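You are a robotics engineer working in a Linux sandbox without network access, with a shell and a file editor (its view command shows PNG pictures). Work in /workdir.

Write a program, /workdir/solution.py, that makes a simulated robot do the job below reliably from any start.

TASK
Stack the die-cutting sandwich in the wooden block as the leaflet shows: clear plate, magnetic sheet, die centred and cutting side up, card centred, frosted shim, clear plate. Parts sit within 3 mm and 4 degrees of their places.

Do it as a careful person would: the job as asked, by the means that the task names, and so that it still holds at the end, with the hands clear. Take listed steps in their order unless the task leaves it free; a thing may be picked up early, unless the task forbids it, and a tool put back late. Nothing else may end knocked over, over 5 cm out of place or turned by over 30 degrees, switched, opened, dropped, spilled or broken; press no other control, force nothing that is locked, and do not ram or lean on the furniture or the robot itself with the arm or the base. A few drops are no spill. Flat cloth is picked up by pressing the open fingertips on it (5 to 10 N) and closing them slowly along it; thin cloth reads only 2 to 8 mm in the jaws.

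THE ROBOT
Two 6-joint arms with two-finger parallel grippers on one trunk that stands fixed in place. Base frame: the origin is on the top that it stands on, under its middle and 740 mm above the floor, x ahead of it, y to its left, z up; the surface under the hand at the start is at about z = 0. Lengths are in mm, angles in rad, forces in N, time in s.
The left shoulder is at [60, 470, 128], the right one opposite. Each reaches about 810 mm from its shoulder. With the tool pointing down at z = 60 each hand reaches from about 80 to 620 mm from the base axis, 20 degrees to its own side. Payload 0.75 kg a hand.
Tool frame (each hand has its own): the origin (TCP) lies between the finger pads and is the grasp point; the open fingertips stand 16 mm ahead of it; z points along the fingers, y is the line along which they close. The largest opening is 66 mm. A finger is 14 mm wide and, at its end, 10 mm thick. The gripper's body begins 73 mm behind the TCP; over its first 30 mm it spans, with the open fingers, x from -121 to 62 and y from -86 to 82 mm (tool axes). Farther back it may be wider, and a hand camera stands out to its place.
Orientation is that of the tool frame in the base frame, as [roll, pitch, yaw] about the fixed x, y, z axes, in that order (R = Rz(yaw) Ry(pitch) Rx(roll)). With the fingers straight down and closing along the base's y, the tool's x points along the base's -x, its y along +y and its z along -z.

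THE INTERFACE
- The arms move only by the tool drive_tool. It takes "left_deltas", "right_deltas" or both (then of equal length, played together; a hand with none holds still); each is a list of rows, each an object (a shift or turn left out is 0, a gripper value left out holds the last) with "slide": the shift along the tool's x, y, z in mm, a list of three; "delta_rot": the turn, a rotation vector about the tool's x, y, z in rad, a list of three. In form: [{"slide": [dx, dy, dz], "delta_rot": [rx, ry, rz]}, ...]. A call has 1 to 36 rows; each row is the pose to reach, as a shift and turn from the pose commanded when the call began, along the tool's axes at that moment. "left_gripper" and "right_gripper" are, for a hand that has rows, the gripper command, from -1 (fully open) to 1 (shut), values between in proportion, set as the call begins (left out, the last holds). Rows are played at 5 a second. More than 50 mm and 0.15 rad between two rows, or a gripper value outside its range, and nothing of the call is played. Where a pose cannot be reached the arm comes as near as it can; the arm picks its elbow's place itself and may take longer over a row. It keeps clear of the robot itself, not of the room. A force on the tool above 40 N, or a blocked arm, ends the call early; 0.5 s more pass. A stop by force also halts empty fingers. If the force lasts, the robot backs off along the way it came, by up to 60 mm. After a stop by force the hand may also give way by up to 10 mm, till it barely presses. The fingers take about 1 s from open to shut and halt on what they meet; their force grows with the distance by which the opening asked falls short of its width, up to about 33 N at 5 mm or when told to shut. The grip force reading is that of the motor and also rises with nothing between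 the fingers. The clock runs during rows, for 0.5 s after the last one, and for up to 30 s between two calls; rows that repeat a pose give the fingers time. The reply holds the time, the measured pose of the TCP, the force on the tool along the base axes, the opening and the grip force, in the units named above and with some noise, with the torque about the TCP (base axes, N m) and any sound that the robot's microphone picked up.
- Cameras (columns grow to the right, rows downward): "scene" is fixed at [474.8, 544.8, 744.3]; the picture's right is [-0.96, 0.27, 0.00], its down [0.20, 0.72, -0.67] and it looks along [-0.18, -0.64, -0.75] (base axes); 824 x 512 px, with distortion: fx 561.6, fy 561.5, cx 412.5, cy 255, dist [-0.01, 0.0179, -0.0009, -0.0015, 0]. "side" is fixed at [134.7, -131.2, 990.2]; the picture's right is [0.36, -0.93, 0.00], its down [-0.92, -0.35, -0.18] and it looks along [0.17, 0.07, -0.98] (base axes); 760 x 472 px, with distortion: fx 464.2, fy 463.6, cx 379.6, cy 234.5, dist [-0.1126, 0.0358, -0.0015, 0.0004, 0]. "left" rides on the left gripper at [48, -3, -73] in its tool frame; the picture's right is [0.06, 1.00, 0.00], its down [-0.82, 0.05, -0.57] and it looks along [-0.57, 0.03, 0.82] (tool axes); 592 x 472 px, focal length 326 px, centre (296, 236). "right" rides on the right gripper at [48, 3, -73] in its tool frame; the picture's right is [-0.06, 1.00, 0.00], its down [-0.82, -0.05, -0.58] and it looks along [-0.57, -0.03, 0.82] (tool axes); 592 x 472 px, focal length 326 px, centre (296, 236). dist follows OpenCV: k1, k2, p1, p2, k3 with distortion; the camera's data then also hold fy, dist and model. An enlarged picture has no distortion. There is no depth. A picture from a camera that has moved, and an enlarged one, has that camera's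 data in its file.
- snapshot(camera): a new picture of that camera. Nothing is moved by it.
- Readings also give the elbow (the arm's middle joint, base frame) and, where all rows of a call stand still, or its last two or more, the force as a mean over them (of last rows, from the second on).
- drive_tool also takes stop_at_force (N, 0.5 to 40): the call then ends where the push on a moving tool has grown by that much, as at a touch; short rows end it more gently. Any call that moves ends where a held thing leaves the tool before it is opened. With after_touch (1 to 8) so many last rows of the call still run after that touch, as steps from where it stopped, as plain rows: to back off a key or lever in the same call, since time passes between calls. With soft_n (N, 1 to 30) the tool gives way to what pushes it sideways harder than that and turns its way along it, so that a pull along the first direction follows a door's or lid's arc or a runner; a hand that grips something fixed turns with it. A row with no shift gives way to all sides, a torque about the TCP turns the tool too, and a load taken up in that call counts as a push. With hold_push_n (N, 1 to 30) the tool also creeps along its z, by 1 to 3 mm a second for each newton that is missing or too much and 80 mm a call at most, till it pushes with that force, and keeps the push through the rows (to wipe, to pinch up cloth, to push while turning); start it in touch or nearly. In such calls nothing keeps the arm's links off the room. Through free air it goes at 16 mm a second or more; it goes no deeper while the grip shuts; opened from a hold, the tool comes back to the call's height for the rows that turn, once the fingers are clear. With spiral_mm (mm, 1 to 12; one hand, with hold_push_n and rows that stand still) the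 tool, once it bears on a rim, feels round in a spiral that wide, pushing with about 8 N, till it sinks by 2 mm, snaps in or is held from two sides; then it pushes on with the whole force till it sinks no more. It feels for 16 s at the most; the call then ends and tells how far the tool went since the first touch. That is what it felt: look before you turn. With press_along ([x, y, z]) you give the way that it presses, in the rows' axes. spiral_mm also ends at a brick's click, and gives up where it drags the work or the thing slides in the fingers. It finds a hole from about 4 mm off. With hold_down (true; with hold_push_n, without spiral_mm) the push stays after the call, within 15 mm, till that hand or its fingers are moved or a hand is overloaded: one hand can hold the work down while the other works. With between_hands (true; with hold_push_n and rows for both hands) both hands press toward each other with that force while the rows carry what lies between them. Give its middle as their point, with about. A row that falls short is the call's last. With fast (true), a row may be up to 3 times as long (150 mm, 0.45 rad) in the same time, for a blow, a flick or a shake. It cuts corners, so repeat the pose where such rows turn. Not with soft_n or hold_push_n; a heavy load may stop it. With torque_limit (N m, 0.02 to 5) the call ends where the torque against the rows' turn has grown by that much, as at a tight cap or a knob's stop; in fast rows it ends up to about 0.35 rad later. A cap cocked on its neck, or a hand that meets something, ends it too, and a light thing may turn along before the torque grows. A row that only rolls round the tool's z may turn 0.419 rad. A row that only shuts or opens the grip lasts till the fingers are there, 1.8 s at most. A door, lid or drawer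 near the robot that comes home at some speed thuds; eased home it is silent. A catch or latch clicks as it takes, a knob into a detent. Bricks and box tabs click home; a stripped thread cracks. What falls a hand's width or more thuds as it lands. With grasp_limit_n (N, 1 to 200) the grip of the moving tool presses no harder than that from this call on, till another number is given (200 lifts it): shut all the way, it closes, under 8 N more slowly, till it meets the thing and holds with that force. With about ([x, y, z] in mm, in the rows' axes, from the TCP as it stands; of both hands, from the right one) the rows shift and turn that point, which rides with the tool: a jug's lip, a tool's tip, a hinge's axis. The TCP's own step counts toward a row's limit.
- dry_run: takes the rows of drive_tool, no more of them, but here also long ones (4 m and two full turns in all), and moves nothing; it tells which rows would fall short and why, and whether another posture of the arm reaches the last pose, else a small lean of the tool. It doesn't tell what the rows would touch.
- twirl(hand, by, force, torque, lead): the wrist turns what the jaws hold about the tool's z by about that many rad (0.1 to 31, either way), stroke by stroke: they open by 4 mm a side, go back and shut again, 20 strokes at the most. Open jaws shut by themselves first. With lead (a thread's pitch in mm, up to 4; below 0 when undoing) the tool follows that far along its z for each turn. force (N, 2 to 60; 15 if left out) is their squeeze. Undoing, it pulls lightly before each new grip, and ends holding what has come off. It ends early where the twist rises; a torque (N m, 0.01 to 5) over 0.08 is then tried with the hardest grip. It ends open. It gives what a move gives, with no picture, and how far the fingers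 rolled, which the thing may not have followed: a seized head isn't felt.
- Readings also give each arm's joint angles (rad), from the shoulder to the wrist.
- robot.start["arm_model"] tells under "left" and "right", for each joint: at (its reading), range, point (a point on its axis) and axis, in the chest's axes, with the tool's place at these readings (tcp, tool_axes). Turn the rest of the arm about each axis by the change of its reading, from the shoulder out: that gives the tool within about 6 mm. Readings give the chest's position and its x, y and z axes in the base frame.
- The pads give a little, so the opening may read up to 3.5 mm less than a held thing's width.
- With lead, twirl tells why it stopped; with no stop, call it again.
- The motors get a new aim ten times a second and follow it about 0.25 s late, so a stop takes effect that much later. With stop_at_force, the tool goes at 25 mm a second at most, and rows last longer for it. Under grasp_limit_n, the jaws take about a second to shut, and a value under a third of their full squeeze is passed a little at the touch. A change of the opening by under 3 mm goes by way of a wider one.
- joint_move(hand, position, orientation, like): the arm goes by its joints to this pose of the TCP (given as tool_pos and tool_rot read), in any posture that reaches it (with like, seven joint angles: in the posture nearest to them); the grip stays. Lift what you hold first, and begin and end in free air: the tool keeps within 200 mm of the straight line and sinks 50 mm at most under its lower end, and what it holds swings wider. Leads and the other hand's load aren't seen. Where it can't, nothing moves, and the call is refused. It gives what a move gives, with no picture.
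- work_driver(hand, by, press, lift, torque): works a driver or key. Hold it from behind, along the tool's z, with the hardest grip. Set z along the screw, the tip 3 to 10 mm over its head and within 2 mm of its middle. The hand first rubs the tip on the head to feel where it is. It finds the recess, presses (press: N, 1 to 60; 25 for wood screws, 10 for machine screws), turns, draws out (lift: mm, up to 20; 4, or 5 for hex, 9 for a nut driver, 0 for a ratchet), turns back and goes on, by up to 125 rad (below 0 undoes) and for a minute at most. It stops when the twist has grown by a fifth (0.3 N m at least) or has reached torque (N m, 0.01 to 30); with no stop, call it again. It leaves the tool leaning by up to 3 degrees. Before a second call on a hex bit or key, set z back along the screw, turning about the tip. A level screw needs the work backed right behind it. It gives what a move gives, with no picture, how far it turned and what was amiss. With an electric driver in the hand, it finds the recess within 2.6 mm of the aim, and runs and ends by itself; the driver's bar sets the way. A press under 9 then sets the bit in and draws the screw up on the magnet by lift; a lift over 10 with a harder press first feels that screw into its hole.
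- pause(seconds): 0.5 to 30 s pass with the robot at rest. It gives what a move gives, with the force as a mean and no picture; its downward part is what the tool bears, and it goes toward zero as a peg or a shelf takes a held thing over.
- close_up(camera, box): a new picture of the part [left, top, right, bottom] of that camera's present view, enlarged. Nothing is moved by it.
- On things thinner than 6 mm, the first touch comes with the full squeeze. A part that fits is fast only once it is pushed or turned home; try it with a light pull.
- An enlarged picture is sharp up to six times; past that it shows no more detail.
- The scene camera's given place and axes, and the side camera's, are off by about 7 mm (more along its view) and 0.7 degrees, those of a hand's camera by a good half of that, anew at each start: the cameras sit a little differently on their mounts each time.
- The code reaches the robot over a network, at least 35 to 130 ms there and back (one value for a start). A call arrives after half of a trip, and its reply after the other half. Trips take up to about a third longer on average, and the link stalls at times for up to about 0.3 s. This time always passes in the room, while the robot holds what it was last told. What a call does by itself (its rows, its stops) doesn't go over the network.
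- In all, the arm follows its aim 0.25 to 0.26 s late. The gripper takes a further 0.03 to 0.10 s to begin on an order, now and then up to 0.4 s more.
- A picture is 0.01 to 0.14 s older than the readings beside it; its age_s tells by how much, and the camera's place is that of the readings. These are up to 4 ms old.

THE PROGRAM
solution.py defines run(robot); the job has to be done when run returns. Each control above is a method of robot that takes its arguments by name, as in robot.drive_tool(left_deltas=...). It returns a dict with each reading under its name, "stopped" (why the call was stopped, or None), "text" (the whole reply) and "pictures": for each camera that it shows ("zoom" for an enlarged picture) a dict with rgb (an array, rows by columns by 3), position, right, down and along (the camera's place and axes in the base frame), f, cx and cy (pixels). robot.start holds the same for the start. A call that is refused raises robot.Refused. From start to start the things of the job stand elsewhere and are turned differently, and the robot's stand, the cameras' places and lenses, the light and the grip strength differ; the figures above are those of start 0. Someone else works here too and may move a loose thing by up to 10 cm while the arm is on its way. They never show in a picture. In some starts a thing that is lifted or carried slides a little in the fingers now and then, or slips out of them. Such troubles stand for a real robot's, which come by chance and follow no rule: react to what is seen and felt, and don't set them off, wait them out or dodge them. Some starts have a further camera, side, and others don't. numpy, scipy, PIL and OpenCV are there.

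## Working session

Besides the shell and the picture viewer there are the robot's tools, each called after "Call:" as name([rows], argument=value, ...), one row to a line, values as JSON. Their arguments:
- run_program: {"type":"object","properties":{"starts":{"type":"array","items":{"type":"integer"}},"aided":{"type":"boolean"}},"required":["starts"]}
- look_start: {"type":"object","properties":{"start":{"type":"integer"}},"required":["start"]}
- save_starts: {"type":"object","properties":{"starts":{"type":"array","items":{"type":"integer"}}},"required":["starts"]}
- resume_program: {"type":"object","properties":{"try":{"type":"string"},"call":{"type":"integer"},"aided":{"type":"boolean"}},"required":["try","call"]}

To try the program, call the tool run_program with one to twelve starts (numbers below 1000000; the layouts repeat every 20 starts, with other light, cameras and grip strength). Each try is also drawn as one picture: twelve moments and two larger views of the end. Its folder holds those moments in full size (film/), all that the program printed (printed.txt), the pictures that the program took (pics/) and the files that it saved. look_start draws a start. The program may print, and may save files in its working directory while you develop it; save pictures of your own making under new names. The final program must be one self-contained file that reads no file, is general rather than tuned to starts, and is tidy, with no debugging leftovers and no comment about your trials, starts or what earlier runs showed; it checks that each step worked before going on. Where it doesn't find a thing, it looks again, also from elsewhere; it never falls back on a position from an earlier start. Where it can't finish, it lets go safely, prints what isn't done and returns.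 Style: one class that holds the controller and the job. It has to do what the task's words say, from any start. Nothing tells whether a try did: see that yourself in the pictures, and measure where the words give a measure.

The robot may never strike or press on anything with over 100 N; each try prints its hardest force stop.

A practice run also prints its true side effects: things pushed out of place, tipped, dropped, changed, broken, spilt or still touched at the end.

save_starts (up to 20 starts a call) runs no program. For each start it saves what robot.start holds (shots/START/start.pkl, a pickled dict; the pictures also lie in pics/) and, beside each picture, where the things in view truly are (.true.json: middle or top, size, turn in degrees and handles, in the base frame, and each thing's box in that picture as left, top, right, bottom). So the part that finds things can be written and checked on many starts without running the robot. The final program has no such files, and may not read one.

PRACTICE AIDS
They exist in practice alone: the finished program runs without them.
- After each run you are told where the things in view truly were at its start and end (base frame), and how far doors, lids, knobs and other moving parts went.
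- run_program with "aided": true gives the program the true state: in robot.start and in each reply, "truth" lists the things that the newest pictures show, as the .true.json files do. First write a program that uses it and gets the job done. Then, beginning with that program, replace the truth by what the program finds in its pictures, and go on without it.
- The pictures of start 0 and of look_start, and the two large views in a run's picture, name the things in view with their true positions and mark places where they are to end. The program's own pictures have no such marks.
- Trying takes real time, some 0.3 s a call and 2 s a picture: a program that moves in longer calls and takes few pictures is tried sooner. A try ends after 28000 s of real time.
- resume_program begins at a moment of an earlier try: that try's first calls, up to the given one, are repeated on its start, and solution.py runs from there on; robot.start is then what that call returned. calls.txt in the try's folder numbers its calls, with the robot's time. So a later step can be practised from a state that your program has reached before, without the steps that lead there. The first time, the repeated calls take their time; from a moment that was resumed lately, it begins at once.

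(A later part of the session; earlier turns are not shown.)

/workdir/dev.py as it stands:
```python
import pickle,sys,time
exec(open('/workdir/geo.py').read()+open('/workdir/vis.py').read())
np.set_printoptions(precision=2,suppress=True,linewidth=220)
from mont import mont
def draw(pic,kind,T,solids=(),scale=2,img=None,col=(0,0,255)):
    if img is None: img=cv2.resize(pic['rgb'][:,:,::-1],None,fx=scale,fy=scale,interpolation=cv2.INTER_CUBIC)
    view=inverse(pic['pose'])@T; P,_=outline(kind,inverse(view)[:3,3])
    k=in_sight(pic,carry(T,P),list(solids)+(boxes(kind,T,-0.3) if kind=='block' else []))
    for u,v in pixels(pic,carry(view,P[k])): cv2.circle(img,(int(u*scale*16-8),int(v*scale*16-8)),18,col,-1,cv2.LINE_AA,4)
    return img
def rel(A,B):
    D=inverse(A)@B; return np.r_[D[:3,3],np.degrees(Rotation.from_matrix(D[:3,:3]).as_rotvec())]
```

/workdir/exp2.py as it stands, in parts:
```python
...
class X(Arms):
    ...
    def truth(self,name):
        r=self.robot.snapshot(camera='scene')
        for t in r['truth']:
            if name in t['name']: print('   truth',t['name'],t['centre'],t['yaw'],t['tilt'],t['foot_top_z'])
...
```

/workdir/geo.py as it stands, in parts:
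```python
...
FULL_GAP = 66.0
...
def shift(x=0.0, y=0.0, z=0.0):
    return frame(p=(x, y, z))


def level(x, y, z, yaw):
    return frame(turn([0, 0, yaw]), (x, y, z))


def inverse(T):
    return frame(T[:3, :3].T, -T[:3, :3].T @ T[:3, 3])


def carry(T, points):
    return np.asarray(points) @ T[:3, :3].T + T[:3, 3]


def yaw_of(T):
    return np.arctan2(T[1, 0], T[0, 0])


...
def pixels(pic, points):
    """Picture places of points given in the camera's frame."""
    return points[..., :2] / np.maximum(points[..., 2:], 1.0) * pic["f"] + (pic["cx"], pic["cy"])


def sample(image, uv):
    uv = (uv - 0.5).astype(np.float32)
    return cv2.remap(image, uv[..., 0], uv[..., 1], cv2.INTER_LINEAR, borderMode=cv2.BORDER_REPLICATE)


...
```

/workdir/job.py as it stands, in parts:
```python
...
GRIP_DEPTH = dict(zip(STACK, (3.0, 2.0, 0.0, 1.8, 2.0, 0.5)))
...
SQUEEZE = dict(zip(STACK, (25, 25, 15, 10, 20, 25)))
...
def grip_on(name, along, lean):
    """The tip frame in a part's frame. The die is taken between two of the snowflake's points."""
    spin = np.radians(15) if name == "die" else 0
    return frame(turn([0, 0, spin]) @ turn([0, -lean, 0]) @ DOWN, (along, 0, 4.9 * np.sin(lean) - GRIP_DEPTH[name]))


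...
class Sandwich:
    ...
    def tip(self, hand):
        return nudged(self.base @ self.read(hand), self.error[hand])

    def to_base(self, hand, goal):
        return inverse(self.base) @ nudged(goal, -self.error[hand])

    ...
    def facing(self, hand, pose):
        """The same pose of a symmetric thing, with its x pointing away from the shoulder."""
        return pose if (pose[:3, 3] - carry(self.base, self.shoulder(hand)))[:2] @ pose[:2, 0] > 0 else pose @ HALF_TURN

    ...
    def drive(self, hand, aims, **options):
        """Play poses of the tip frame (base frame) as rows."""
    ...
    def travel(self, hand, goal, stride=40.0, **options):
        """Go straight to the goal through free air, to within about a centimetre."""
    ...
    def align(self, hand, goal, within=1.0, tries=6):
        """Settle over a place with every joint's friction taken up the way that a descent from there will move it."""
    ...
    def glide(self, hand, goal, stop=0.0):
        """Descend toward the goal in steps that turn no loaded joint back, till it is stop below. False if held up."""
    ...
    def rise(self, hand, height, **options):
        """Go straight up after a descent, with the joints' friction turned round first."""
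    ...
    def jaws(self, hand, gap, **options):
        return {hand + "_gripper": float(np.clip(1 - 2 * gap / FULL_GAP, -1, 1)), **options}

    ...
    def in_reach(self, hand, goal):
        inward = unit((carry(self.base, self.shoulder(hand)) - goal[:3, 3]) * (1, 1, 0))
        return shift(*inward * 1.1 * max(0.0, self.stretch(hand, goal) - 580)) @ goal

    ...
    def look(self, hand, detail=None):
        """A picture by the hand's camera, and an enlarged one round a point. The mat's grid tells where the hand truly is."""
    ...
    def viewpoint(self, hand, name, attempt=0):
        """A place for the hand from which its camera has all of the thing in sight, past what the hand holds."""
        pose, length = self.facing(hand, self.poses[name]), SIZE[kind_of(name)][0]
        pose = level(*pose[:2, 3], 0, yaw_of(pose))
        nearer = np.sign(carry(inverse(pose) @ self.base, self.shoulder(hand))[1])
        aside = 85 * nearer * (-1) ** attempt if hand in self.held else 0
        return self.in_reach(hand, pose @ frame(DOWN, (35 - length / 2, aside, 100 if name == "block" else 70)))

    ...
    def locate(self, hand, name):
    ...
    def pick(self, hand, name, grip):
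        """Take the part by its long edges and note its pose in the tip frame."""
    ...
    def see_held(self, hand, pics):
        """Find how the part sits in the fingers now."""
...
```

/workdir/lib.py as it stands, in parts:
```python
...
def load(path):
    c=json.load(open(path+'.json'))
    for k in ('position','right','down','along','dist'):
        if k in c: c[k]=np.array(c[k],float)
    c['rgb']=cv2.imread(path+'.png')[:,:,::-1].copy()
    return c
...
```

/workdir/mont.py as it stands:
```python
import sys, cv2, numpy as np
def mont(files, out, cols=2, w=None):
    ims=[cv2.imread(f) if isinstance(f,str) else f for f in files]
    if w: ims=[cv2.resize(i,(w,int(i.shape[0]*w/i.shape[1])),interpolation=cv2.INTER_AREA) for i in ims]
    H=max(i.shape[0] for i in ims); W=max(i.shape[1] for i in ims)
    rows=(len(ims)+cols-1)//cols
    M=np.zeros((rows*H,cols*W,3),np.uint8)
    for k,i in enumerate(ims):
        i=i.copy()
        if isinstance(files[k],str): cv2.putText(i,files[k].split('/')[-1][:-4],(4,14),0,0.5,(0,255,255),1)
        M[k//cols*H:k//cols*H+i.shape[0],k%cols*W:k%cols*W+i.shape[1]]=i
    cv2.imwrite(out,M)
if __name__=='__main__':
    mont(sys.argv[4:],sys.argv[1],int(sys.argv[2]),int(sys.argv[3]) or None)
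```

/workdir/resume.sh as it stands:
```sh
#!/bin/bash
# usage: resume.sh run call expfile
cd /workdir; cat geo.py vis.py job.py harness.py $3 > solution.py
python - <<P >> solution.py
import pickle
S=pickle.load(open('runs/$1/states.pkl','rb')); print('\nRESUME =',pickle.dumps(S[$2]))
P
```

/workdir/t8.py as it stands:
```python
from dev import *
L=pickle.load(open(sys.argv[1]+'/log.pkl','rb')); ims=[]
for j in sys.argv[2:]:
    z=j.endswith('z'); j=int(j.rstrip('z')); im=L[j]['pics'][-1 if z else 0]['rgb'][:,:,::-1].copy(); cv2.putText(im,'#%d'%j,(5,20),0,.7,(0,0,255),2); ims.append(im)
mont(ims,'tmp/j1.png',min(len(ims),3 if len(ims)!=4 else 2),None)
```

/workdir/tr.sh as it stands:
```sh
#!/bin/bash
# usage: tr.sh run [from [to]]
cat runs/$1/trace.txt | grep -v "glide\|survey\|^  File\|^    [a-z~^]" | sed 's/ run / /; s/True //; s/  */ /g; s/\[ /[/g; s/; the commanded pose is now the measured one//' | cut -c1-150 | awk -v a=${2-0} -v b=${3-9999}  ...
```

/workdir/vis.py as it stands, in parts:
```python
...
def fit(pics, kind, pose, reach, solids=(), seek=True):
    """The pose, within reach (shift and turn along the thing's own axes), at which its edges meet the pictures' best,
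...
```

```bash
cd /workdir && python t8.py runs/021_start13 13 13z 18 18z; for r in 021_start10 021_start2 021_start3; do echo $r; ./tr.sh $r | grep "shut\|held\|gate\|MISH\|plan" | cut -c1-90; done
```

```text
021_start10
7 plan lower plate 2.77 left -10 10.0 [567.52 397.63]
38 shut lower plate 55.3 [-1.82 -0.18 0.44 -0.01 0.01 0.01]
40 held [-0.52 -0.02 0.24] [0. 0.42 0.11] 0.74 55.3
46 held [-0.51 -0.04 0.14] [0. -0.12 -0.11] 0.67 55.3
53 held [0.33 -0.01 -0.09] [-0. 0.13 0.1 ] 0.8 55.3
61 held [-0.45 -0. 0.01] [-0. -0.27 0.01] 1.0 55.3
66 gate lower plate [-0.64 -0.36 -0.06] [0.05 0.09 -0.09]
70 plan magnet 2.42 right -10 10.0 [411.46 539.16]
97 shut magnet 55.2 [-1.08 0. -0.05 0.01 0.01 0. ]
99 held [1.1 -0.11 -0.36] [-0. -0.08 -0.13] 0.78 55.2
105 held [0.55 0.01 -0.29] [-0. 0.34 -0.02] 1.0 55.2
113 held [-0.79 -0.03 0.2 ] [0. -0.3 0.02] 0.96 55.2
120 held [0.18 0.02 -0.16] [0. 0.8 -0. ] 0.94 55.2
126 gate magnet [-0.27 -0.17 0.9 ] [0.5 0.02 -0.26]
130 plan die 0.0 left 0 0.0 [463.07 458.43]
162 shut die 39.7 [-1.34 -0.37 0.55 0.01 0.01 0. ]
164 held [-0.14 0.08 -0.11] [-0. -1.83 0.29] 0.6 39.7
169 held [0.05 -0.03 -0.04] [0. 0.11 0.18] 0.75 39.7
172 held [0.03 0.02 -0.12] [0. -0.02 -0.03] 0.78 39.7
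178 held [-0.07 -0.19 0.43] [0. 0.48 0.14] 0.84 39.7
184 gate die [-0.11 -0.36 0.01] [-0.84 0.17 -0.24]
188 plan card 0.0 left 0.0 0.0 [543.83 458.74]
207 shut card 51.4 [-0.98 -0.03 -2.65 -0. -0. 0.01]
209 held [0.21 0.02 -0.32] [0. -0.2 -0.1] 0.91 51.4
213 held [0.09 0.09 -0.38] [-0. -0.61 0.04] 0.75 51.4
218 held [-0.04 -0.08 0.26] [-0. 0.42 0.01] 0.92 51.4
224 held [-0.03 0.01 0.04] [-0. 0.05 0.02] 1.0 51.4
229 gate card [-0.49 -0.75 0.53] [-0.97 0.02 -0.29]
233 plan shim 0.0 left 0 0.0 [350.41 458.98]
250 shut shim 55.0 [-1.41 -0. -0.5 0. 0.01 0. ]
251 held [-0.22 -0.06 -0.02] [0. 0.02 -0.02] 0.95 55.0
257 held [-0.18 0.01 0.06] [-0. -0.12 -0.01] 0.73 55.0
262 held [0.43 0.04 -0.12] [0. 0.21 -0.05] 0.88 55.0
269 held [-0.26 -0.06 -0.05] [-0. -0.15 0.06] 0.98 55.0
273 gate shim [0.08 -0.9 0.28] [-0.43 0.04 -0.29]
278 plan upper plate 0.0 left 0 0.0 [264.66 459.77]
294 shut upper plate 55.1 [-0.82 -0. -0.09 -0. 0.01 -0. ]
296 held [0.56 0.03 0.25] [-0. 0.1 -0.03] 1.0 55.1
302 held [-1.04 -0.04 0.22] [0. -0.15 -0.01] 0.94 55.1
305 held [0.7 0.03 -0.08] [-0. 0.27 0.02] 0.98 55.1
310 held [-0.35 0.01 -0.12] [-0. -0.31 0.01] 1.0 55.1
316 gate upper plate [0.72 -1.21 0.03] [-0.08 -0.13 -0.41]
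318 held [0.61 0.01 0.05] [0. 0.43 -0.04] 0.71 55.1
322 held [-0.16 0.02 -0.03] [-0. -0.03 0.01] 1.0 55.1
328 held [-0.41 -0.05 -0.02] [0. -0.26 0.04] 1.0 55.1
334 gate upper plate [-0.16 0.34 0.84] [0.18 0.11 -0. ]
021_start2
4 plan lower plate 0.0 right 0 0.0 [295.7 488. ]
35 shut lower plate 54.9 [-0.08 0.02 -0.39 0.01 0. 0. ]
37 held [0.2 -0.03 0.11] [0. 0.1 -0.01] 0.91 54.9
43 held [-0.2 -0.04 -0.1 ] [0. 0.14 -0.07] 0.68 54.9
46 held [-0.88 0.05 0.14] [-0. -0.04 0.36] 0.47 54.9
53 held [-0.37 0.03 0.06] [-0. -0.43 0.13] 0.76 54.9
58 gate lower plate [0.06 1.2 1.64] [-0.2 -0.33 -0.42]
63 plan magnet 0.0 right 0 0.0 [341.96 473.68]
82 shut magnet 55.1 [-0.79 -0. -1.38 -0. 0. -0. ]
84 held [0.07 -0.12 -0.14] [0. -0. 0.02] 0.74 55.1
90 held [0.46 0.04 -0.19] [0. 0.19 -0.06] 0.93 55.1
92 held [-0.51 0.02 0.07] [0. -0.29 0.1 ] 1.0 55.1
99 held [0. -0.04 -0.06] [-0. -0. -0.07] 1.0 55.1
105 gate magnet [-0.16 0.05 0.81] [0.03 0.06 -0.46]
109 plan die 0.3 left 0 5.0 [510.03 523.73]
140 shut die 40.1 [0.22 0.06 0.19 -0. 0.01 0. ]
141 held [0.92 0.53 -0.6 ] [-0. -0.41 0.36] 0.64 40.1
146 held [-0.2 -0.35 0.55] [0.01 -1.77 -0.7 ] 0.76 40.1
149 held [-0.27 -0.03 0.67] [0.01 1.62 0.37] 0.76 40.1
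157 held [0.18 -0.11 -0.2 ] [0. -0.54 -0.17] 0.8 40.1
162 gate die [0.36 0.36 1.21] [-1.56 -0.02 -0.81]
166 plan card 0.0 right 0.0 0.0 [479.13 474.36]
191 shut card 51.4 [-1.25 0.02 -0.38 0.01 0.01 -0.01]
193 held [0.25 -0.03 -0.35] [-0. -0.12 -0.38] 0.88 51.4
198 held [0.02 -0.06 -0.17] [0. -0.35 -0.02] 0.98 51.4
203 held [0. 0.03 -0.04] [-0. 0.12 0.05] 0.99 51.4
210 held [-0.01 -0.04 0.02] [0. 0.11 -0.09] 1.0 51.4
215 gate card [0.16 0.55 -0.19] [0.37 -0.2 0.01]
219 plan shim 0.33 left 0 5.0 [365. 525.12]
246 shut shim 55.3 [-0.32 -0. 0.34 -0. 0. 0. ]
248 held [0.16 -0.03 0.26] [0. 0.04 -0.21] 0.98 55.3
254 held [-0.42 0. 0.07] [-0. -0.16 -0. ] 1.0 55.3
262 held [0.67 0.01 -0.32] [-0. 0.22 -0.03] 0.93 55.3
267 held [-0.22 -0.03 0.02] [-0. -0.07 0.02] 0.98 55.3
273 gate shim [0.09 -0.52 0.09] [-0.36 -0.15 -0.61]
277 plan upper plate 0.35 left 0 5.0 [310.29 525.78]
292 shut upper plate 55.0 [-0.55 0.01 -0.89 0. 0. -0. ]
294 held [0.95 0.02 0.09] [-0. 0.18 -0.27] 0.97 55.0
300 held [-1.27 -0.13 0.49] [-0. -0.23 -0.06] 0.72 55.0
307 held [0.93 0.14 -0.39] [0. 0.3 0.09] 0.92 55.0
312 held [-0.52 -0.01 0.05] [-0. -0.3 -0.05] 0.94 55.0
316 gate upper plate [0.02 -0.97 -0.29] [-0.23 0.14 -0.42]
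021_start3
8 plan lower plate 0.14 right 0 0.0 [352.22 527.53]
37 shut lower plate 55.1 [-0.54 0.03 0.35 0.01 0.01 -0.01]
39 held [-1.14 -0.08 -0.29] [-0. -0.01 -0.24] 1.0 55.1
44 held [-0.32 0.09 0.05] [0. 0.24 -0.02] 0.68 55.1
47 held [0.11 0.03 0.38] [0. 0.46 -0.14] 0.65 55.1
54 held [0.02 -0.08 -0.46] [-0. -0.59 0.1 ] 0.79 55.1
60 gate lower plate [0.35 0.54 -0.15] [0.36 -0.45 0.26]
65 plan magnet 0.19 right 0 0.0 [422.11 528.71]
80 shut magnet 55.2 [-1.24 0.01 0.82 0.01 0.01 -0. ]
82 held [-0.5 -0.05 -0.25] [-0. 0.05 -0.21] 0.92 55.2
88 held [0.15 -0.03 -0.14] [0. 0.04 0.02] 1.0 55.2
93 held [-0.31 0.06 -0.01] [0. -0.23 -0.03] 0.98 55.2
99 held [0.33 -0.04 0.02] [0. 0.15 0.01] 0.52 55.2
106 gate magnet [-0.45 0.29 0.58] [-0.07 -0.14 0.05]
110 plan die 0.0 left 0 0.0 [458.83 479.92]
143 shut die 39.8 [-1.6 -0.43 0.08 -0. 0.01 -0. ]
145 held [-0.63 -0.1 -0.15] [-0. -2.07 0.16] 0.68 39.8
151 held [-0.04 -0.17 0.29] [-0. 0.65 -0.8 ] 0.76 39.8
156 held [0.06 0.05 -0.22] [-0. -0.34 0.29] 0.71 39.8
163 held [-3.53 -1.27 5.43] [0. 0.24 0.05] 0.88 39.8
168 gate die [0.62 -4.22 0.09] [0.08 -0.07 -0.3 ]
171 held [3.37 1.16 -5.03] [-0. 1.12 -0.08] 0.8 40.1
174 held [0.11 0.13 -0.23] [-0. -0.29 0.26] 0.69 40.1
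180 held [0.29 0.04 -0.57] [0. -0.97 -0.16] 0.82 40.1
185 gate die [0.12 -2.14 -0.43] [0.91 0.02 0.17]
188 held [-0.15 -0.03 -0.08] [0. -0.27 -0.27] 0.79 40.1
190 held [-0.13 0.01 0.49] [0. 1.17 0.35] 0.71 40.1
198 held [0.19 0.07 -0.31] [0. -0.59 -0.08] 0.8 40.1
202 gate die [-0.77 0.44 -0.01] [-0.7 -0.33 0.03]
207 plan card 0.01 left 0.0 0.0 [547.09 480.05]
222 shut card 51.5 [-1.84 0.01 -0.11 -0.01 0.01 -0.01]
224 held [-0.61 -0.03 0.39] [0. 0.39 -0.35] 0.79 51.5
229 held [0.03 0.06 -0.08] [-0. -0.24 -0.02] 0.96 51.5
234 held [0. -0.01 -0.11] [-0. -0.06 0.07] 1.0 51.5
239 held [-0.03 0. 0.1 ] [0. 0.1 0. ] 0.94 51.5
245 gate card [0.4 0.05 0.3 ] [-0.07 -0.11 0.47]
250 plan shim 0.0 left 0 0.0 [338.37 480.27]
267 shut shim 55.2 [-0.39 0.01 -0.47 0. 0. -0.01]
269 held [-0.26 -0.06 0.06] [-0. 0.12 -0.01] 1.0 55.2
276 held [-0.36 0.01 0.04] [0. -0.15 -0.01] 1.0 55.2
278 held [0.73 -0.18 0.41] [-0. 0.83 0.19] 0.82 55.2
284 held [-0.49 0.18 -0.66] [0. -0.76 -0.17] 1.0 55.2
289 gate shim [0.45 -0.05 -0.06] [-0.33 -0.39 0.09]
293 plan upper plate 0.0 left 0 0.0 [265.89 481. ]
309 shut upper plate 55.2 [-0.65 0. 0.59 -0. 0. -0. ]
311 held [0.26 0.04 0.09] [-0. 0.32 -0.25] 1.0 55.2
317 held [-1. 0. 0.19] [0. -0.39 -0. ] 0.81 55.2
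320 held [0.5 -0.07 -0.01] [0. 0.32 -0.06] 0.8 55.2
325 held [0.03 0.08 -0.25] [0. -0.31 0.09] 0.98 55.2
331 gate upper plate [0.11 -0.44 0.38] [0.25 -0.8 0.51]
```

View /workdir/tmp/j1.png

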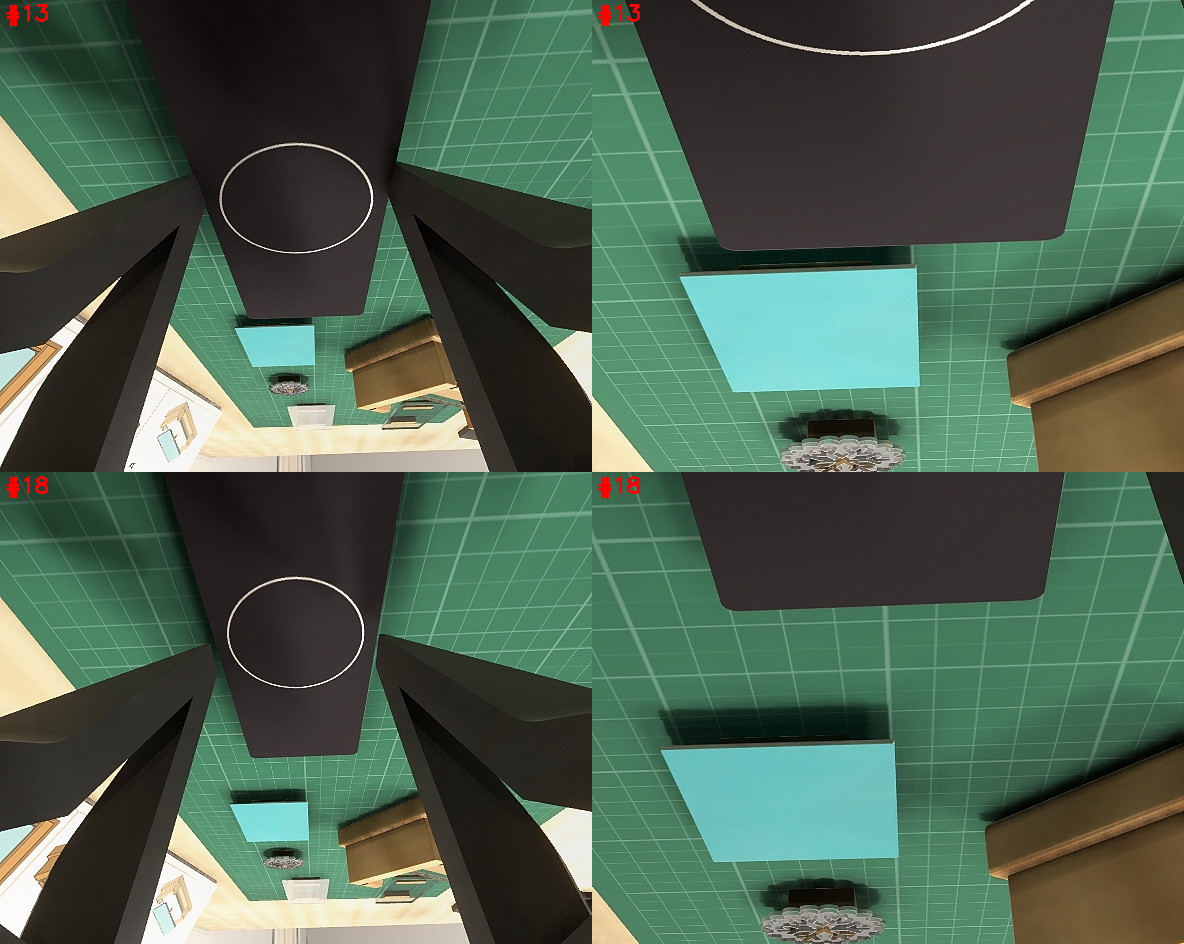

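```bash
cd /workdir && ./tr.sh 021_start13 0 64 | grep "shut\|held\|plan"; ./tr.sh 021_start7 0 60 | grep "shut\|held\|plan"; cat > e3.py <<'P'


def experiment(x):
    h, name = 'right', 'magnet'
    x.travel(h, x.viewpoint(h, name), **x.jaws(h, 66))
    for depth, squeeze, lean in ((5, 10, 0), (5, 25, 0), (5, 10, 15), (5, 25, 15), (2, 10, 15), (2, 10, 0), (2, 25, 0), (2, 5, 0)):
        GRIP_DEPTH[name], SQUEEZE[name] = depth, squeeze
        print('TEST', depth, squeeze, lean)
        try:
            x.locate(h, name)
            home = x.facing(h, x.poses[name])
            globals()['CARRY_HEIGHT'] = 25
            x.pick(h, name, grip_on(name, 0, np.radians(lean)))
            for k in range(4):
                g = home @ inverse(x.held[h][1])
                x.drive(h, [x.to_base(h, shift(0, 6 * np.sin(a), 28 + 8 * np.sin(2 * a)) @ g) for a in np.linspace(0, 2 * np.pi, 20)])
                x.see_held(h, x.look(h))
            g = level(55, -210, 8, yaw_of(home)) @ inverse(x.held[h][1])
            x.align(h, shift(z=12) @ g, 2); x.glide(h, g, 1.0)
            x.rise(h, 20, **x.jaws(h, 66))
        except Mishap as m:
            print('MISHAP', m)
            x.travel(h, x.in_reach(h, shift(z=40) @ x.tip(h)), **x.jaws(h, FULL_GAP))
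        x.held.pop(h, None)
P
./resume.sh 021_start13 44 e3.py
```

```text
8 plan lower plate 5.67 right -10 15.0 [311.68 553.81]
39 shut lower plate 54.8 [-0.9 0.05 -0.58 0. 0.01 -0. ]
41 held [0.53 -0.02 0.28] [0. -0.01 0.06] 0.97 54.8
47 held [4.02 0.01 -0.37] [-0. 0.25 -0.04] 0.3 54.8
50 held [0.66 0.05 -0.25] [0. 0.27 0.03] 0.53 54.8
55 held [-0.59 -0.06 0.22] [-0. -0.34 -0.04] 0.85 54.8
8 plan lower plate 0.75 right 0 5.0 [333.19 534.01]
36 shut lower plate 55.1 [0.13 0.01 0.21 0. -0. 0. ]
37 held [0.1 -0.11 0.11] [-0. 0.01 -0.14] 1.0 55.1
44 held [0.47 -0.08 -0.26] [-0. 0.2 -0.14] 0.5 55.1
46 held [-0.24 -0.01 -0.14] [0. 0.04 0.01] 0.9 55.1
54 held [-0.03 0.03 0.03] [-0. -0.19 -0.01] 1.0 55.1
```

Call:
resume_program(try="021_start13", call=44, aided=true)

```text
start 13: the program ran to its end; ended at 350 s after 198 calls; force stops 0; side effects: none; picture: runs/022_start13/film.png
truly, at the start (base frame, mm): lay-up block middle [263.0, 64.0, 31.0], turned 134.0 degrees; narrow cutting plate middle [282.0, 255.0, 19.0], turned -96.0 degrees; narrow magnetic sheet middle [368.0, -176.0, 18.0], turned -96.0 degrees; snowflake die middle [415.0, 90.0, 18.0], turned -96.0 degrees; card panel middle [405.0, -14.0, 18.0], turned -96.0 degrees; narrow frosted shim middle [411.0, 242.0, 18.0], turned -96.0 degrees; narrow cutting plate middle [238.0, -163.0, 19.0], turned -96.0 degrees; green project board middle [335.0, 38.0, 9.0], turned -96.0 degrees; sandwich leaflet middle [634.0, 21.0, 133.0], turned -89.0 degrees
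truly, at the end (base frame, mm): lay-up block middle [263.0, 64.0, 31.0], turned 134.0 degrees; narrow cutting plate middle [282.0, 255.0, 19.0], turned -96.0 degrees; narrow magnetic sheet middle [367.0, -177.0, 18.0], turned -97.0 degrees; snowflake die middle [415.0, 90.0, 18.0], turned -96.0 degrees; card panel middle [405.0, -14.0, 18.0], turned -96.0 degrees; narrow frosted shim middle [411.0, 242.0, 18.0], turned -96.0 degrees; narrow cutting plate middle [263.0, 63.0, 37.0], turned -46.0 degrees; green project board middle [335.0, 38.0, 9.0], turned -96.0 degrees; sandwich leaflet middle [634.0, 21.0, 133.0], turned -89.0 degrees
d one
TEST 5 25 15
TEST 2 10 15
   !! 120 drive_tool stopped in row 10 (right hand): the held thing left the tool; the commanded pose is now the measured one []
MISHAP the right arm was stopped: stopped in row 10 (right hand): the held thing left the tool; the commanded pose is now the measured one
TEST 2 10 0
   !! 135 drive_tool stopped in row 6 (right hand): the held thing left the tool; the commanded pose is now the measured one []
MISHAP the right arm was stopped: stopped in row 6 (right hand): the held thing left the tool; the commanded pose is now the measured one
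TEST 2 25 0
TEST 2 5 0
```

```bash
cd /workdir && ./tr.sh 022_start13 | grep "shut\|held\|TEST\|MIS\|recog" | cut -c1-100; python - <<'P'
import pickle
s,T=pickle.load(open('runs/022_start13/truth.pkl','rb'))
print([x for x in T[5][3] if 'sheet' in x['name']])
P
```

```text
TEST 5 10 0
70 recognise magnet [55.03 -209.76 8. ] 90.0 1.0
82 shut magnet 55.6 [-0.57 -0.04 -0.38 -0.01 0.01 -0. ]
84 held [0.01 -0.02 -0.16] [-0. -0.21 -0.08] 1.0 55.6
91 held [0.13 -0. -0.02] [0. 0.06 -0.01] 0.94 55.6
96 held [-0.19 0.01 -0.02] [-0. -0.12 -0.04] 0.91 55.6
101 held [0.21 -0.03 0.09] [0. 0.19 0.07] 0.94 55.6
106 held [-0. 0.03 -0.09] [0. -0.07 -0.03] 1.0 55.6
TEST 5 25 0
118 recognise magnet [54.57 -210.17 8. ] 89.82 1.0
131 shut magnet 54.9 [-0.03 -0.01 0.38 -0. 0. -0. ]
133 held [-2.21 0.6 -2.33] [-0.02 9.68 -0.01] 0.0 56.1
 !! 49 drive_tool stopped in row 1 (right hand): the held thing left the tool []
MISHAP the right arm was stopped: stopped in row 1 (right hand): the held thing left the tool
TEST 5 10 15
137 recognise magnet [54.96 -210.12 8. ] 89.48 1.0
153 shut magnet 55.3 [0.91 -0.01 0.65 -0.01 -0. 0.01]
 !! 65 drive_tool stopped in row 6 (right hand): the held thing left the tool []
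MISHAP the right arm was stopped: stopped in row 6 (right hand): the held thing left the tool
TEST 5 25 15
158 recognise magnet [52.13 -211.45 8. ] 89.93 1.0
174 shut magnet 55.1 [-0.62 0.02 -0.3 0.01 0. 0.01]
175 held [0.54 0.06 -0.12] [0. -0.18 0.25] 0.94 55.1
182 held [-0.22 0. -0.01] [-0. 0.04 0.04] 0.97 55.1
187 held [0.5 -0.01 -0.02] [0. 0.02 0. ] 0.7 55.1
192 held [1.1 0. -0.03] [-0. 0. -0.02] 0.77 55.1
198 held [-1.45 0.01 0.03] [0. -0.02 0.02] 0.43 55.1
TEST 2 10 15
210 recognise magnet [55.26 -211.55 8. ] 89.74 1.0
224 shut magnet 55.1 [-0.63 0. -0.02 -0. -0. -0. ]
225 held [0.14 -0.03 -0.13] [-0. 0.02 -0.16] 0.88 55.1
232 held [2.15 -0.06 0.11] [0. 0.25 0.06] 0.63 55.1
 !! 120 drive_tool stopped in row 10 (right hand): the held thing left the tool []
MISHAP the right arm was stopped: stopped in row 10 (right hand): the held thing left the tool
TEST 2 10 0
238 recognise magnet [62.83 -207.41 8. ] 88.83 1.0
252 shut magnet 55.4 [-1.27 0. 0.76 0. 0.01 -0. ]
 !! 135 drive_tool stopped in row 6 (right hand): the held thing left the tool []
MISHAP the right arm was stopped: stopped in row 6 (right hand): the held thing left the tool
TEST 2 25 0
256 recognise magnet [60.2 -207.9 8. ] 88.88 1.0
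272 shut magnet 55.4 [-0.69 -0. 0.33 -0. 0.01 0. ]
273 held [-0.21 -0.05 0.1 ] [-0. -0.18 -0.06] 0.94 55.4
280 held [-0.08 0.01 -0.05] [-0. 0.13 -0.04] 0.88 55.4
285 held [-0.14 -0.02 -0.02] [-0. -0.1 0.01] 0.88 55.4
290 held [0.34 0.02 0.03] [-0. 0.21 0.02] 0.94 55.4
295 held [-0.08 -0.01 -0.03] [-0. -0.07 0.01] 0.91 55.4
TEST 2 5 0
306 recognise magnet [54.61 -210.82 8. ] 88.94 1.0
318 shut magnet 55.7 [0.11 -0. 0.17 -0. 0.01 -0. ]
320 held [0.1 0. 0.19] [0. -0.27 0.1 ] 1.0 55.7
326 held [0.1 -0.01 -0.04] [0. 0.03 -0.01] 1.0 55.7
331 held [-0.05 -0. 0.02] [0. -0.01 -0.01] 1.0 55.7
336 held [-0.07 0. -0.02] [0. 0.01 0.01] 1.0 55.7
342 held [0.07 -0.01 0.02] [0. 0.01 -0.01] 1.0 55.7
[{'name': 'narrow magnetic sheet', 'centre': [368.0, -176.0, 18.0], 'size': [152.0, 56.0, 1.0], 'yaw': -96.0, 'tilt': 0, 'foot_top_z': [17.0, 18.0]}]
```

```bash
cd /workdir && ./tr.sh 022_start13 128 137; python - <<'P'
import pickle
s,T=pickle.load(open('runs/022_start13/truth.pkl','rb'))
S=pickle.load(open('runs/022_start13/states.pkl','rb'))
for n,name,t,things,gl,gr in T:
    if any(abs(n-c)<=3 for c in (47,64,119,134)):
        st=S.get(n,{}).get('state',{})
        print(n,name,t,gr,st.get('right_gripper_force'),st.get('right_tool_pos'),[(x['centre'],x['yaw'],x['tilt'],x['foot_top_z']) for x in things if 'sheet' in x['name']])
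P
python t8.py runs/022_start13 10 10z
```

```text
129 settle [54.2 -210.67 3.48]
131 jaws [54.07 -210.37 3.38]
131 shut magnet 54.9 [-0.03 -0.01 0.38 -0. 0. -0. ]
133 rise [54.67 -210.36 21.71] 56.1
133 look #11 c48 experiment pick [-3.33 -0.53 -0.19] [-0.63 2.1 3.51] tip [54.77 -210.28 21.92] gap 56.1
133 held [-2.21 0.6 -2.33] [-0.02 9.68 -0.01] 0.0 56.1
 !! 49 drive_tool stopped in row 1 (right hand): the held thing left the tool []
MISHAP the right arm was stopped: stopped in row 1 (right hand): the held thing left the tool
TEST 5 10 15
137 look #12 c52 experiment locate [-4.26 0.53 -0.33] [-0.46 2.21 3.68] tip [53.61 -247.87 74.15] gap 65.8
137 recognise magnet [54.96 -210.12 8. ] 89.48 1.0
44 drive_tool 128.7 65.9 0.0 [366.5, -166.9, 28.9] [([367.0, -177.0, 18.0], -96.0, 0, [17.0, 18.0])]
45 drive_tool 131.4 54.9 22.3 [366.4, -166.6, 28.8] [([367.0, -177.0, 18.0], -96.0, 0, [17.0, 18.0])]
46 drive_tool 133.2 56.1 0.0 [367.1, -166.5, 47.1] [([368.0, -177.0, 18.0], -96.0, 0, [17.0, 18.0])]
47 snapshot None None None None [([368.0, -177.0, 18.0], -96.0, 0, [17.0, 18.0])]
48 close_up None None None None [([368.0, -177.0, 18.0], -96.0, 0, [17.0, 18.0])]
49 drive_tool 134.8 0.0 3.6 [366.5, -166.4, 48.6] [([368.0, -177.0, 18.0], -96.0, 0, [17.0, 18.0])]
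50 drive_tool 136.0 65.8 0.0 [365.1, -169.2, 88.2] [([368.0, -177.0, 18.0], -96.0, 0, [17.0, 18.0])]
61 drive_tool 148.4 65.8 0.1 [365.7, -172.3, 31.4] [([368.0, -177.0, 18.0], -96.0, 0, [17.0, 18.0])]
62 drive_tool 149.3 65.8 0.0 [365.6, -172.4, 31.1] [([368.0, -177.0, 18.0], -96.0, 0, [17.0, 18.0])]
63 drive_tool 150.1 65.8 0.0 [365.6, -171.9, 31.2] [([368.0, -177.0, 18.0], -96.0, 0, [17.0, 18.0])]
64 drive_tool 153.1 55.3 9.4 [365.2, -171.0, 31.0] [([366.0, -176.0, 18.0], -96.0, 0, [17.0, 18.0])]
65 drive_tool 155.6 37.7 0.2 [363.6, -172.4, 51.4] [([365.0, -178.0, 18.0], -96.0, 0, [17.0, 18.0])]
66 drive_tool 156.7 65.8 0.0 [360.3, -173.9, 92.0] [([365.0, -178.0, 18.0], -96.0, 0, [17.0, 18.0])]
67 drive_tool 158.1 65.8 0.1 [362.1, -211.4, 103.9] [([365.0, -178.0, 18.0], -96.0, 0, [17.0, 18.0])]
116 close_up None None None None [([365.0, -178.0, 37.0], -96.0, 0, [36.0, 38.0])]
117 drive_tool 227.1 55.1 8.3 [364.1, -176.3, 53.1] [([365.0, -180.0, 38.0], -96.0, 1, [36.0, 39.0])]
118 drive_tool 231.7 55.1 8.2 [365.8, -177.2, 59.6] [([367.0, -181.0, 44.0], -96.0, 0, [43.0, 45.0])]
119 snapshot None None None None [([367.0, -181.0, 44.0], -96.0, 0, [43.0, 45.0])]
120 drive_tool 234.8 43.7 0.1 [368.9, -171.4, 58.3] [([376.0, -175.0, 18.0], -97.0, 0, [17.0, 18.0])]
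121 drive_tool 235.9 65.9 0.1 [366.6, -171.8, 99.8] [([376.0, -175.0, 18.0], -97.0, 0, [17.0, 18.0])]
122 drive_tool 237.5 65.9 0.0 [363.8, -212.2, 105.2] [([376.0, -175.0, 18.0], -97.0, 0, [17.0, 18.0])]
131 drive_tool 247.5 65.9 0.2 [375.1, -165.7, 33.9] [([376.0, -175.0, 18.0], -97.0, 0, [17.0, 18.0])]
132 drive_tool 248.5 65.9 0.2 [374.9, -165.7, 32.2] [([376.0, -175.0, 18.0], -97.0, 0, [17.0, 18.0])]
133 drive_tool 249.2 65.9 0.0 [374.5, -165.8, 32.1] [([376.0, -175.0, 18.0], -97.0, 0, [17.0, 18.0])]
134 drive_tool 252.2 55.4 9.0 [374.6, -166.2, 32.0] [([375.0, -175.0, 18.0], -97.0, 0, [17.0, 18.0])]
135 drive_tool 254.1 43.7 0.1 [375.8, -164.6, 49.4] [([373.0, -175.0, 18.0], -97.0, 0, [17.0, 18.0])]
136 drive_tool 255.3 65.8 0.0 [372.6, -168.6, 84.8] [([373.0, -175.0, 18.0], -97.0, 0, [17.0, 18.0])]
137 drive_tool 256.5 65.8 0.0 [369.5, -204.7, 96.0] [([373.0, -175.0, 18.0], -97.0, 0, [17.0, 18.0])]
```

View /workdir/tmp/j1.png

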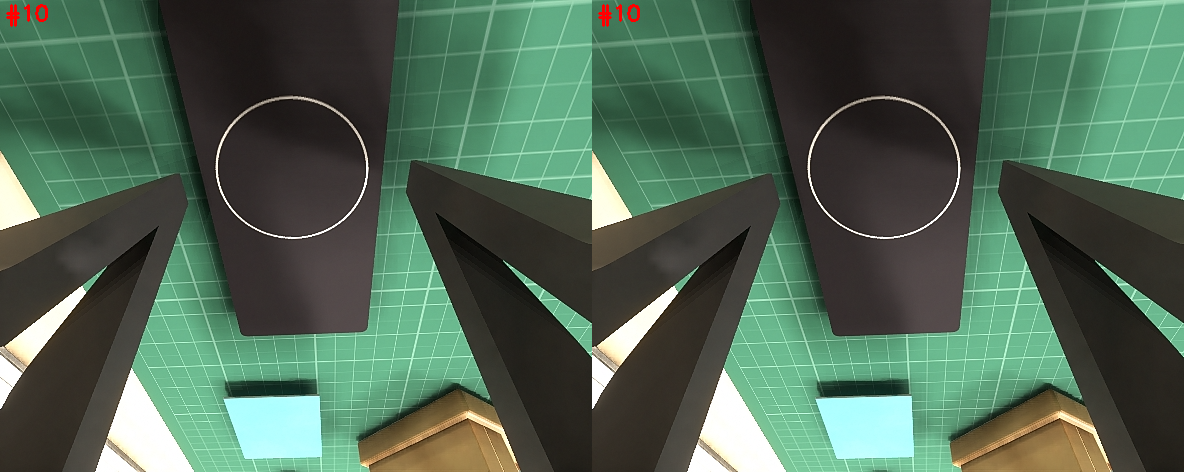

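```bash
cd /workdir && cat > t14.py <<'P'
from dev import *
L=pickle.load(open('runs/021_start0/log.pkl','rb'))
p=L[22]['pics'][0]; print(L[22]['poses']['die'][:3,3]); a=draw(p,'die',L[22]['poses']['die'],scale=1)
P=level(75,60,8,0); print(fit([p],'die',P,(3,3,0,0,0,0)))
ims=[a]
def flat(r,j,mid,z=8,R=118):
    L=pickle.load(open(f'runs/{r}/log.pkl','rb')); p=L[j]['pics'][0]
    ax=np.arange(-R,R,0.5); pl=np.dstack([*np.meshgrid(mid[0]+ax,mid[1]-ax),np.full((len(ax),)*2,z)])
    im=sample(p['rgb'],pixels(p,carry(inverse(p['pose']),pl)))[:,:,::-1].copy()
    for k in range(-100,101,10):
        c=int((k+R)*2); cv2.line(im,(c,0),(c,6 if k%50 else 14),(0,0,255)); cv2.line(im,(0,c),(6 if k%50 else 14,c),(0,0,255))
    return cv2.copyMakeBorder(im,0,0,0,120,0)
ims.append(flat('021_start2',2,(-75,-210)))
L=pickle.load(open('runs/021_start2/log.pkl','rb'))
for j,e in enumerate(L): print(j,e['who'],e['tip'][:3,3].round(),end='; ')
mont(ims,'tmp/j1.png',2,None)
P
python t14.py
```

```text
[73. 59.  8.]
(array([[ 1.,  0.,  0., 75.],
       [ 0.,  1.,  0., 60.],
       [ 0.,  0.,  1.,  8.],
       [ 0.,  0.,  0.,  1.]]), 0.0)
0 run locate [-38. -61. 100.]; 1 run locate [ -73. -254.   69.]; 2 run pick [ -76. -218.   32.]; 3 run pick [ -75. -208.   20.]; 4 run pick [ -75. -211.   23.]; 5 run place [-37. -17.  64.]; 6 place sight_in [-37. -11.  48.]; 7 place sight_in [-36. -10.  29.]; 8 run place [-36. -11.  43.]; 9 run place [-42. -69.  95.]; 10 run locate [  57. -255.   68.]; 11 run pick [  51. -216.   35.]; 12 run pick [  54. -209.   20.]; 13 run pick [  54. -212.   24.]; 14 run place [-38. -15.  65.]; 15 place sight_in [-35. -11.  50.]; 16 place sight_in [-36. -11.  35.]; 17 run place [-36. -10.  48.]; 18 run place [-40. -70.  96.]; 19 run locate [-38.  42. 108.]; 20 run locate [89.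 58. 71.]; 21 run pick [76. 63. 33.]; 22 run pick [75. 62. 21.]; 23 run pick [75. 59. 30.]; 24 run place [-38.  -5.  72.]; 25 place sight_in [-36. -10.  52.]; 26 place sight_in [-36. -10.  36.]; 27 run place [-34.  -9.  50.]; 28 run place [-33.  49.  96.]; 29 run locate [-39. -76. 100.]; 30 run locate [ 74. -56.  73.]; 31 run pick [ 76. -47.  42.]; 32 run pick [ 75. -45.  20.]; 33 run pick [ 75. -45.  25.]; 34 run place [-36. -15.  59.]; 35 place sight_in [-35. -12.  53.]; 36 place sight_in [-37. -12.  37.]; 37 run place [-36. -12.  50.]; 38 run place [-41. -69.  95.]; 39 run locate [-31.  54. 103.]; 40 run locate [ 57. 247.  65.]; 41 run pick [ 54. 216.  38.]; 42 run pick [ 57. 210.  21.]; 43 run pick [ 54. 210.  27.]; 44 run place [-37.  -5.  71.]; 45 place sight_in [-37. -11.  51.]; 46 place sight_in [-35.  -8.  39.]; 47 run place [-36. -10.  53.]; 48 run place [-35.  48.  93.]; 49 run locate [-80. 247.  68.]; 50 run pick [-74. 214.  40.]; 51 run pick [-74. 210.  22.]; 52 run pick [-75. 211.  28.]; 53 run place [-33.  -2.  70.]; 54 place sight_in [-37. -11.  51.]; 55 place sight_in [-34.  -9.  41.]; 56 run place [-36. -10.  58.]; 57 run place [-36.  48.  94.]; 
```

View /workdir/tmp/j1.png

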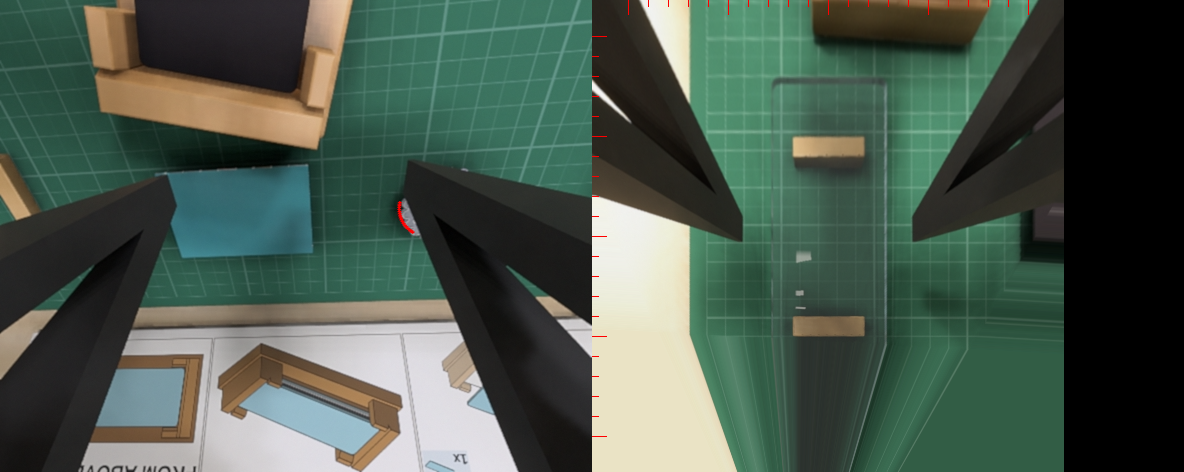

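```bash
cd /workdir && cat > t14.py <<'P'
from dev import *
L=pickle.load(open('runs/021_start2/log.pkl','rb'))
def flat(j,mid,z=8,R=78,k3=3):
    p=L[j]['pics'][0]
    ax=np.arange(-R,R,1/k3); pl=np.dstack([*np.meshgrid(mid[0]+ax,mid[1]-ax),np.full((len(ax),)*2,z)])
    im=sample(p['rgb'],pixels(p,carry(inverse(p['pose']),pl)))[:,:,::-1].copy()
    for k in range(-70,71,10):
        c=int((k+R)*k3); cv2.line(im,(c,0),(c,6 if k%50 else 14),(0,0,255)); cv2.line(im,(0,c),(6 if k%50 else 14,c),(0,0,255))
    return im
ims=[flat(30,(75,60)),flat(38,(75,-45)),flat(48,(75,60)),flat(40,(55,210))]
mont(ims,'tmp/j1.png',4,None)
t=pickle.load(open('runs/021_start3/truth.pkl','rb'))[0]; print([x for x in t if 'board' in x['name'] or 'leaf' in x['name']])
P
python t14.py
```

```text
[{'name': 'sandwich leaflet', 'centre': [537.0, 70.0, 133.0], 'size': [420.0, 193.0, 265.0], 'yaw': -90.0, 'tilt': 0, 'foot_top_z': [0.0, 265.0]}, {'name': 'green project board', 'centre': [257.0, 43.0, 9.0], 'size': [620.0, 300.0, 17.0], 'yaw': -88.0, 'tilt': 0, 'foot_top_z': [0.0, 17.0]}]
```

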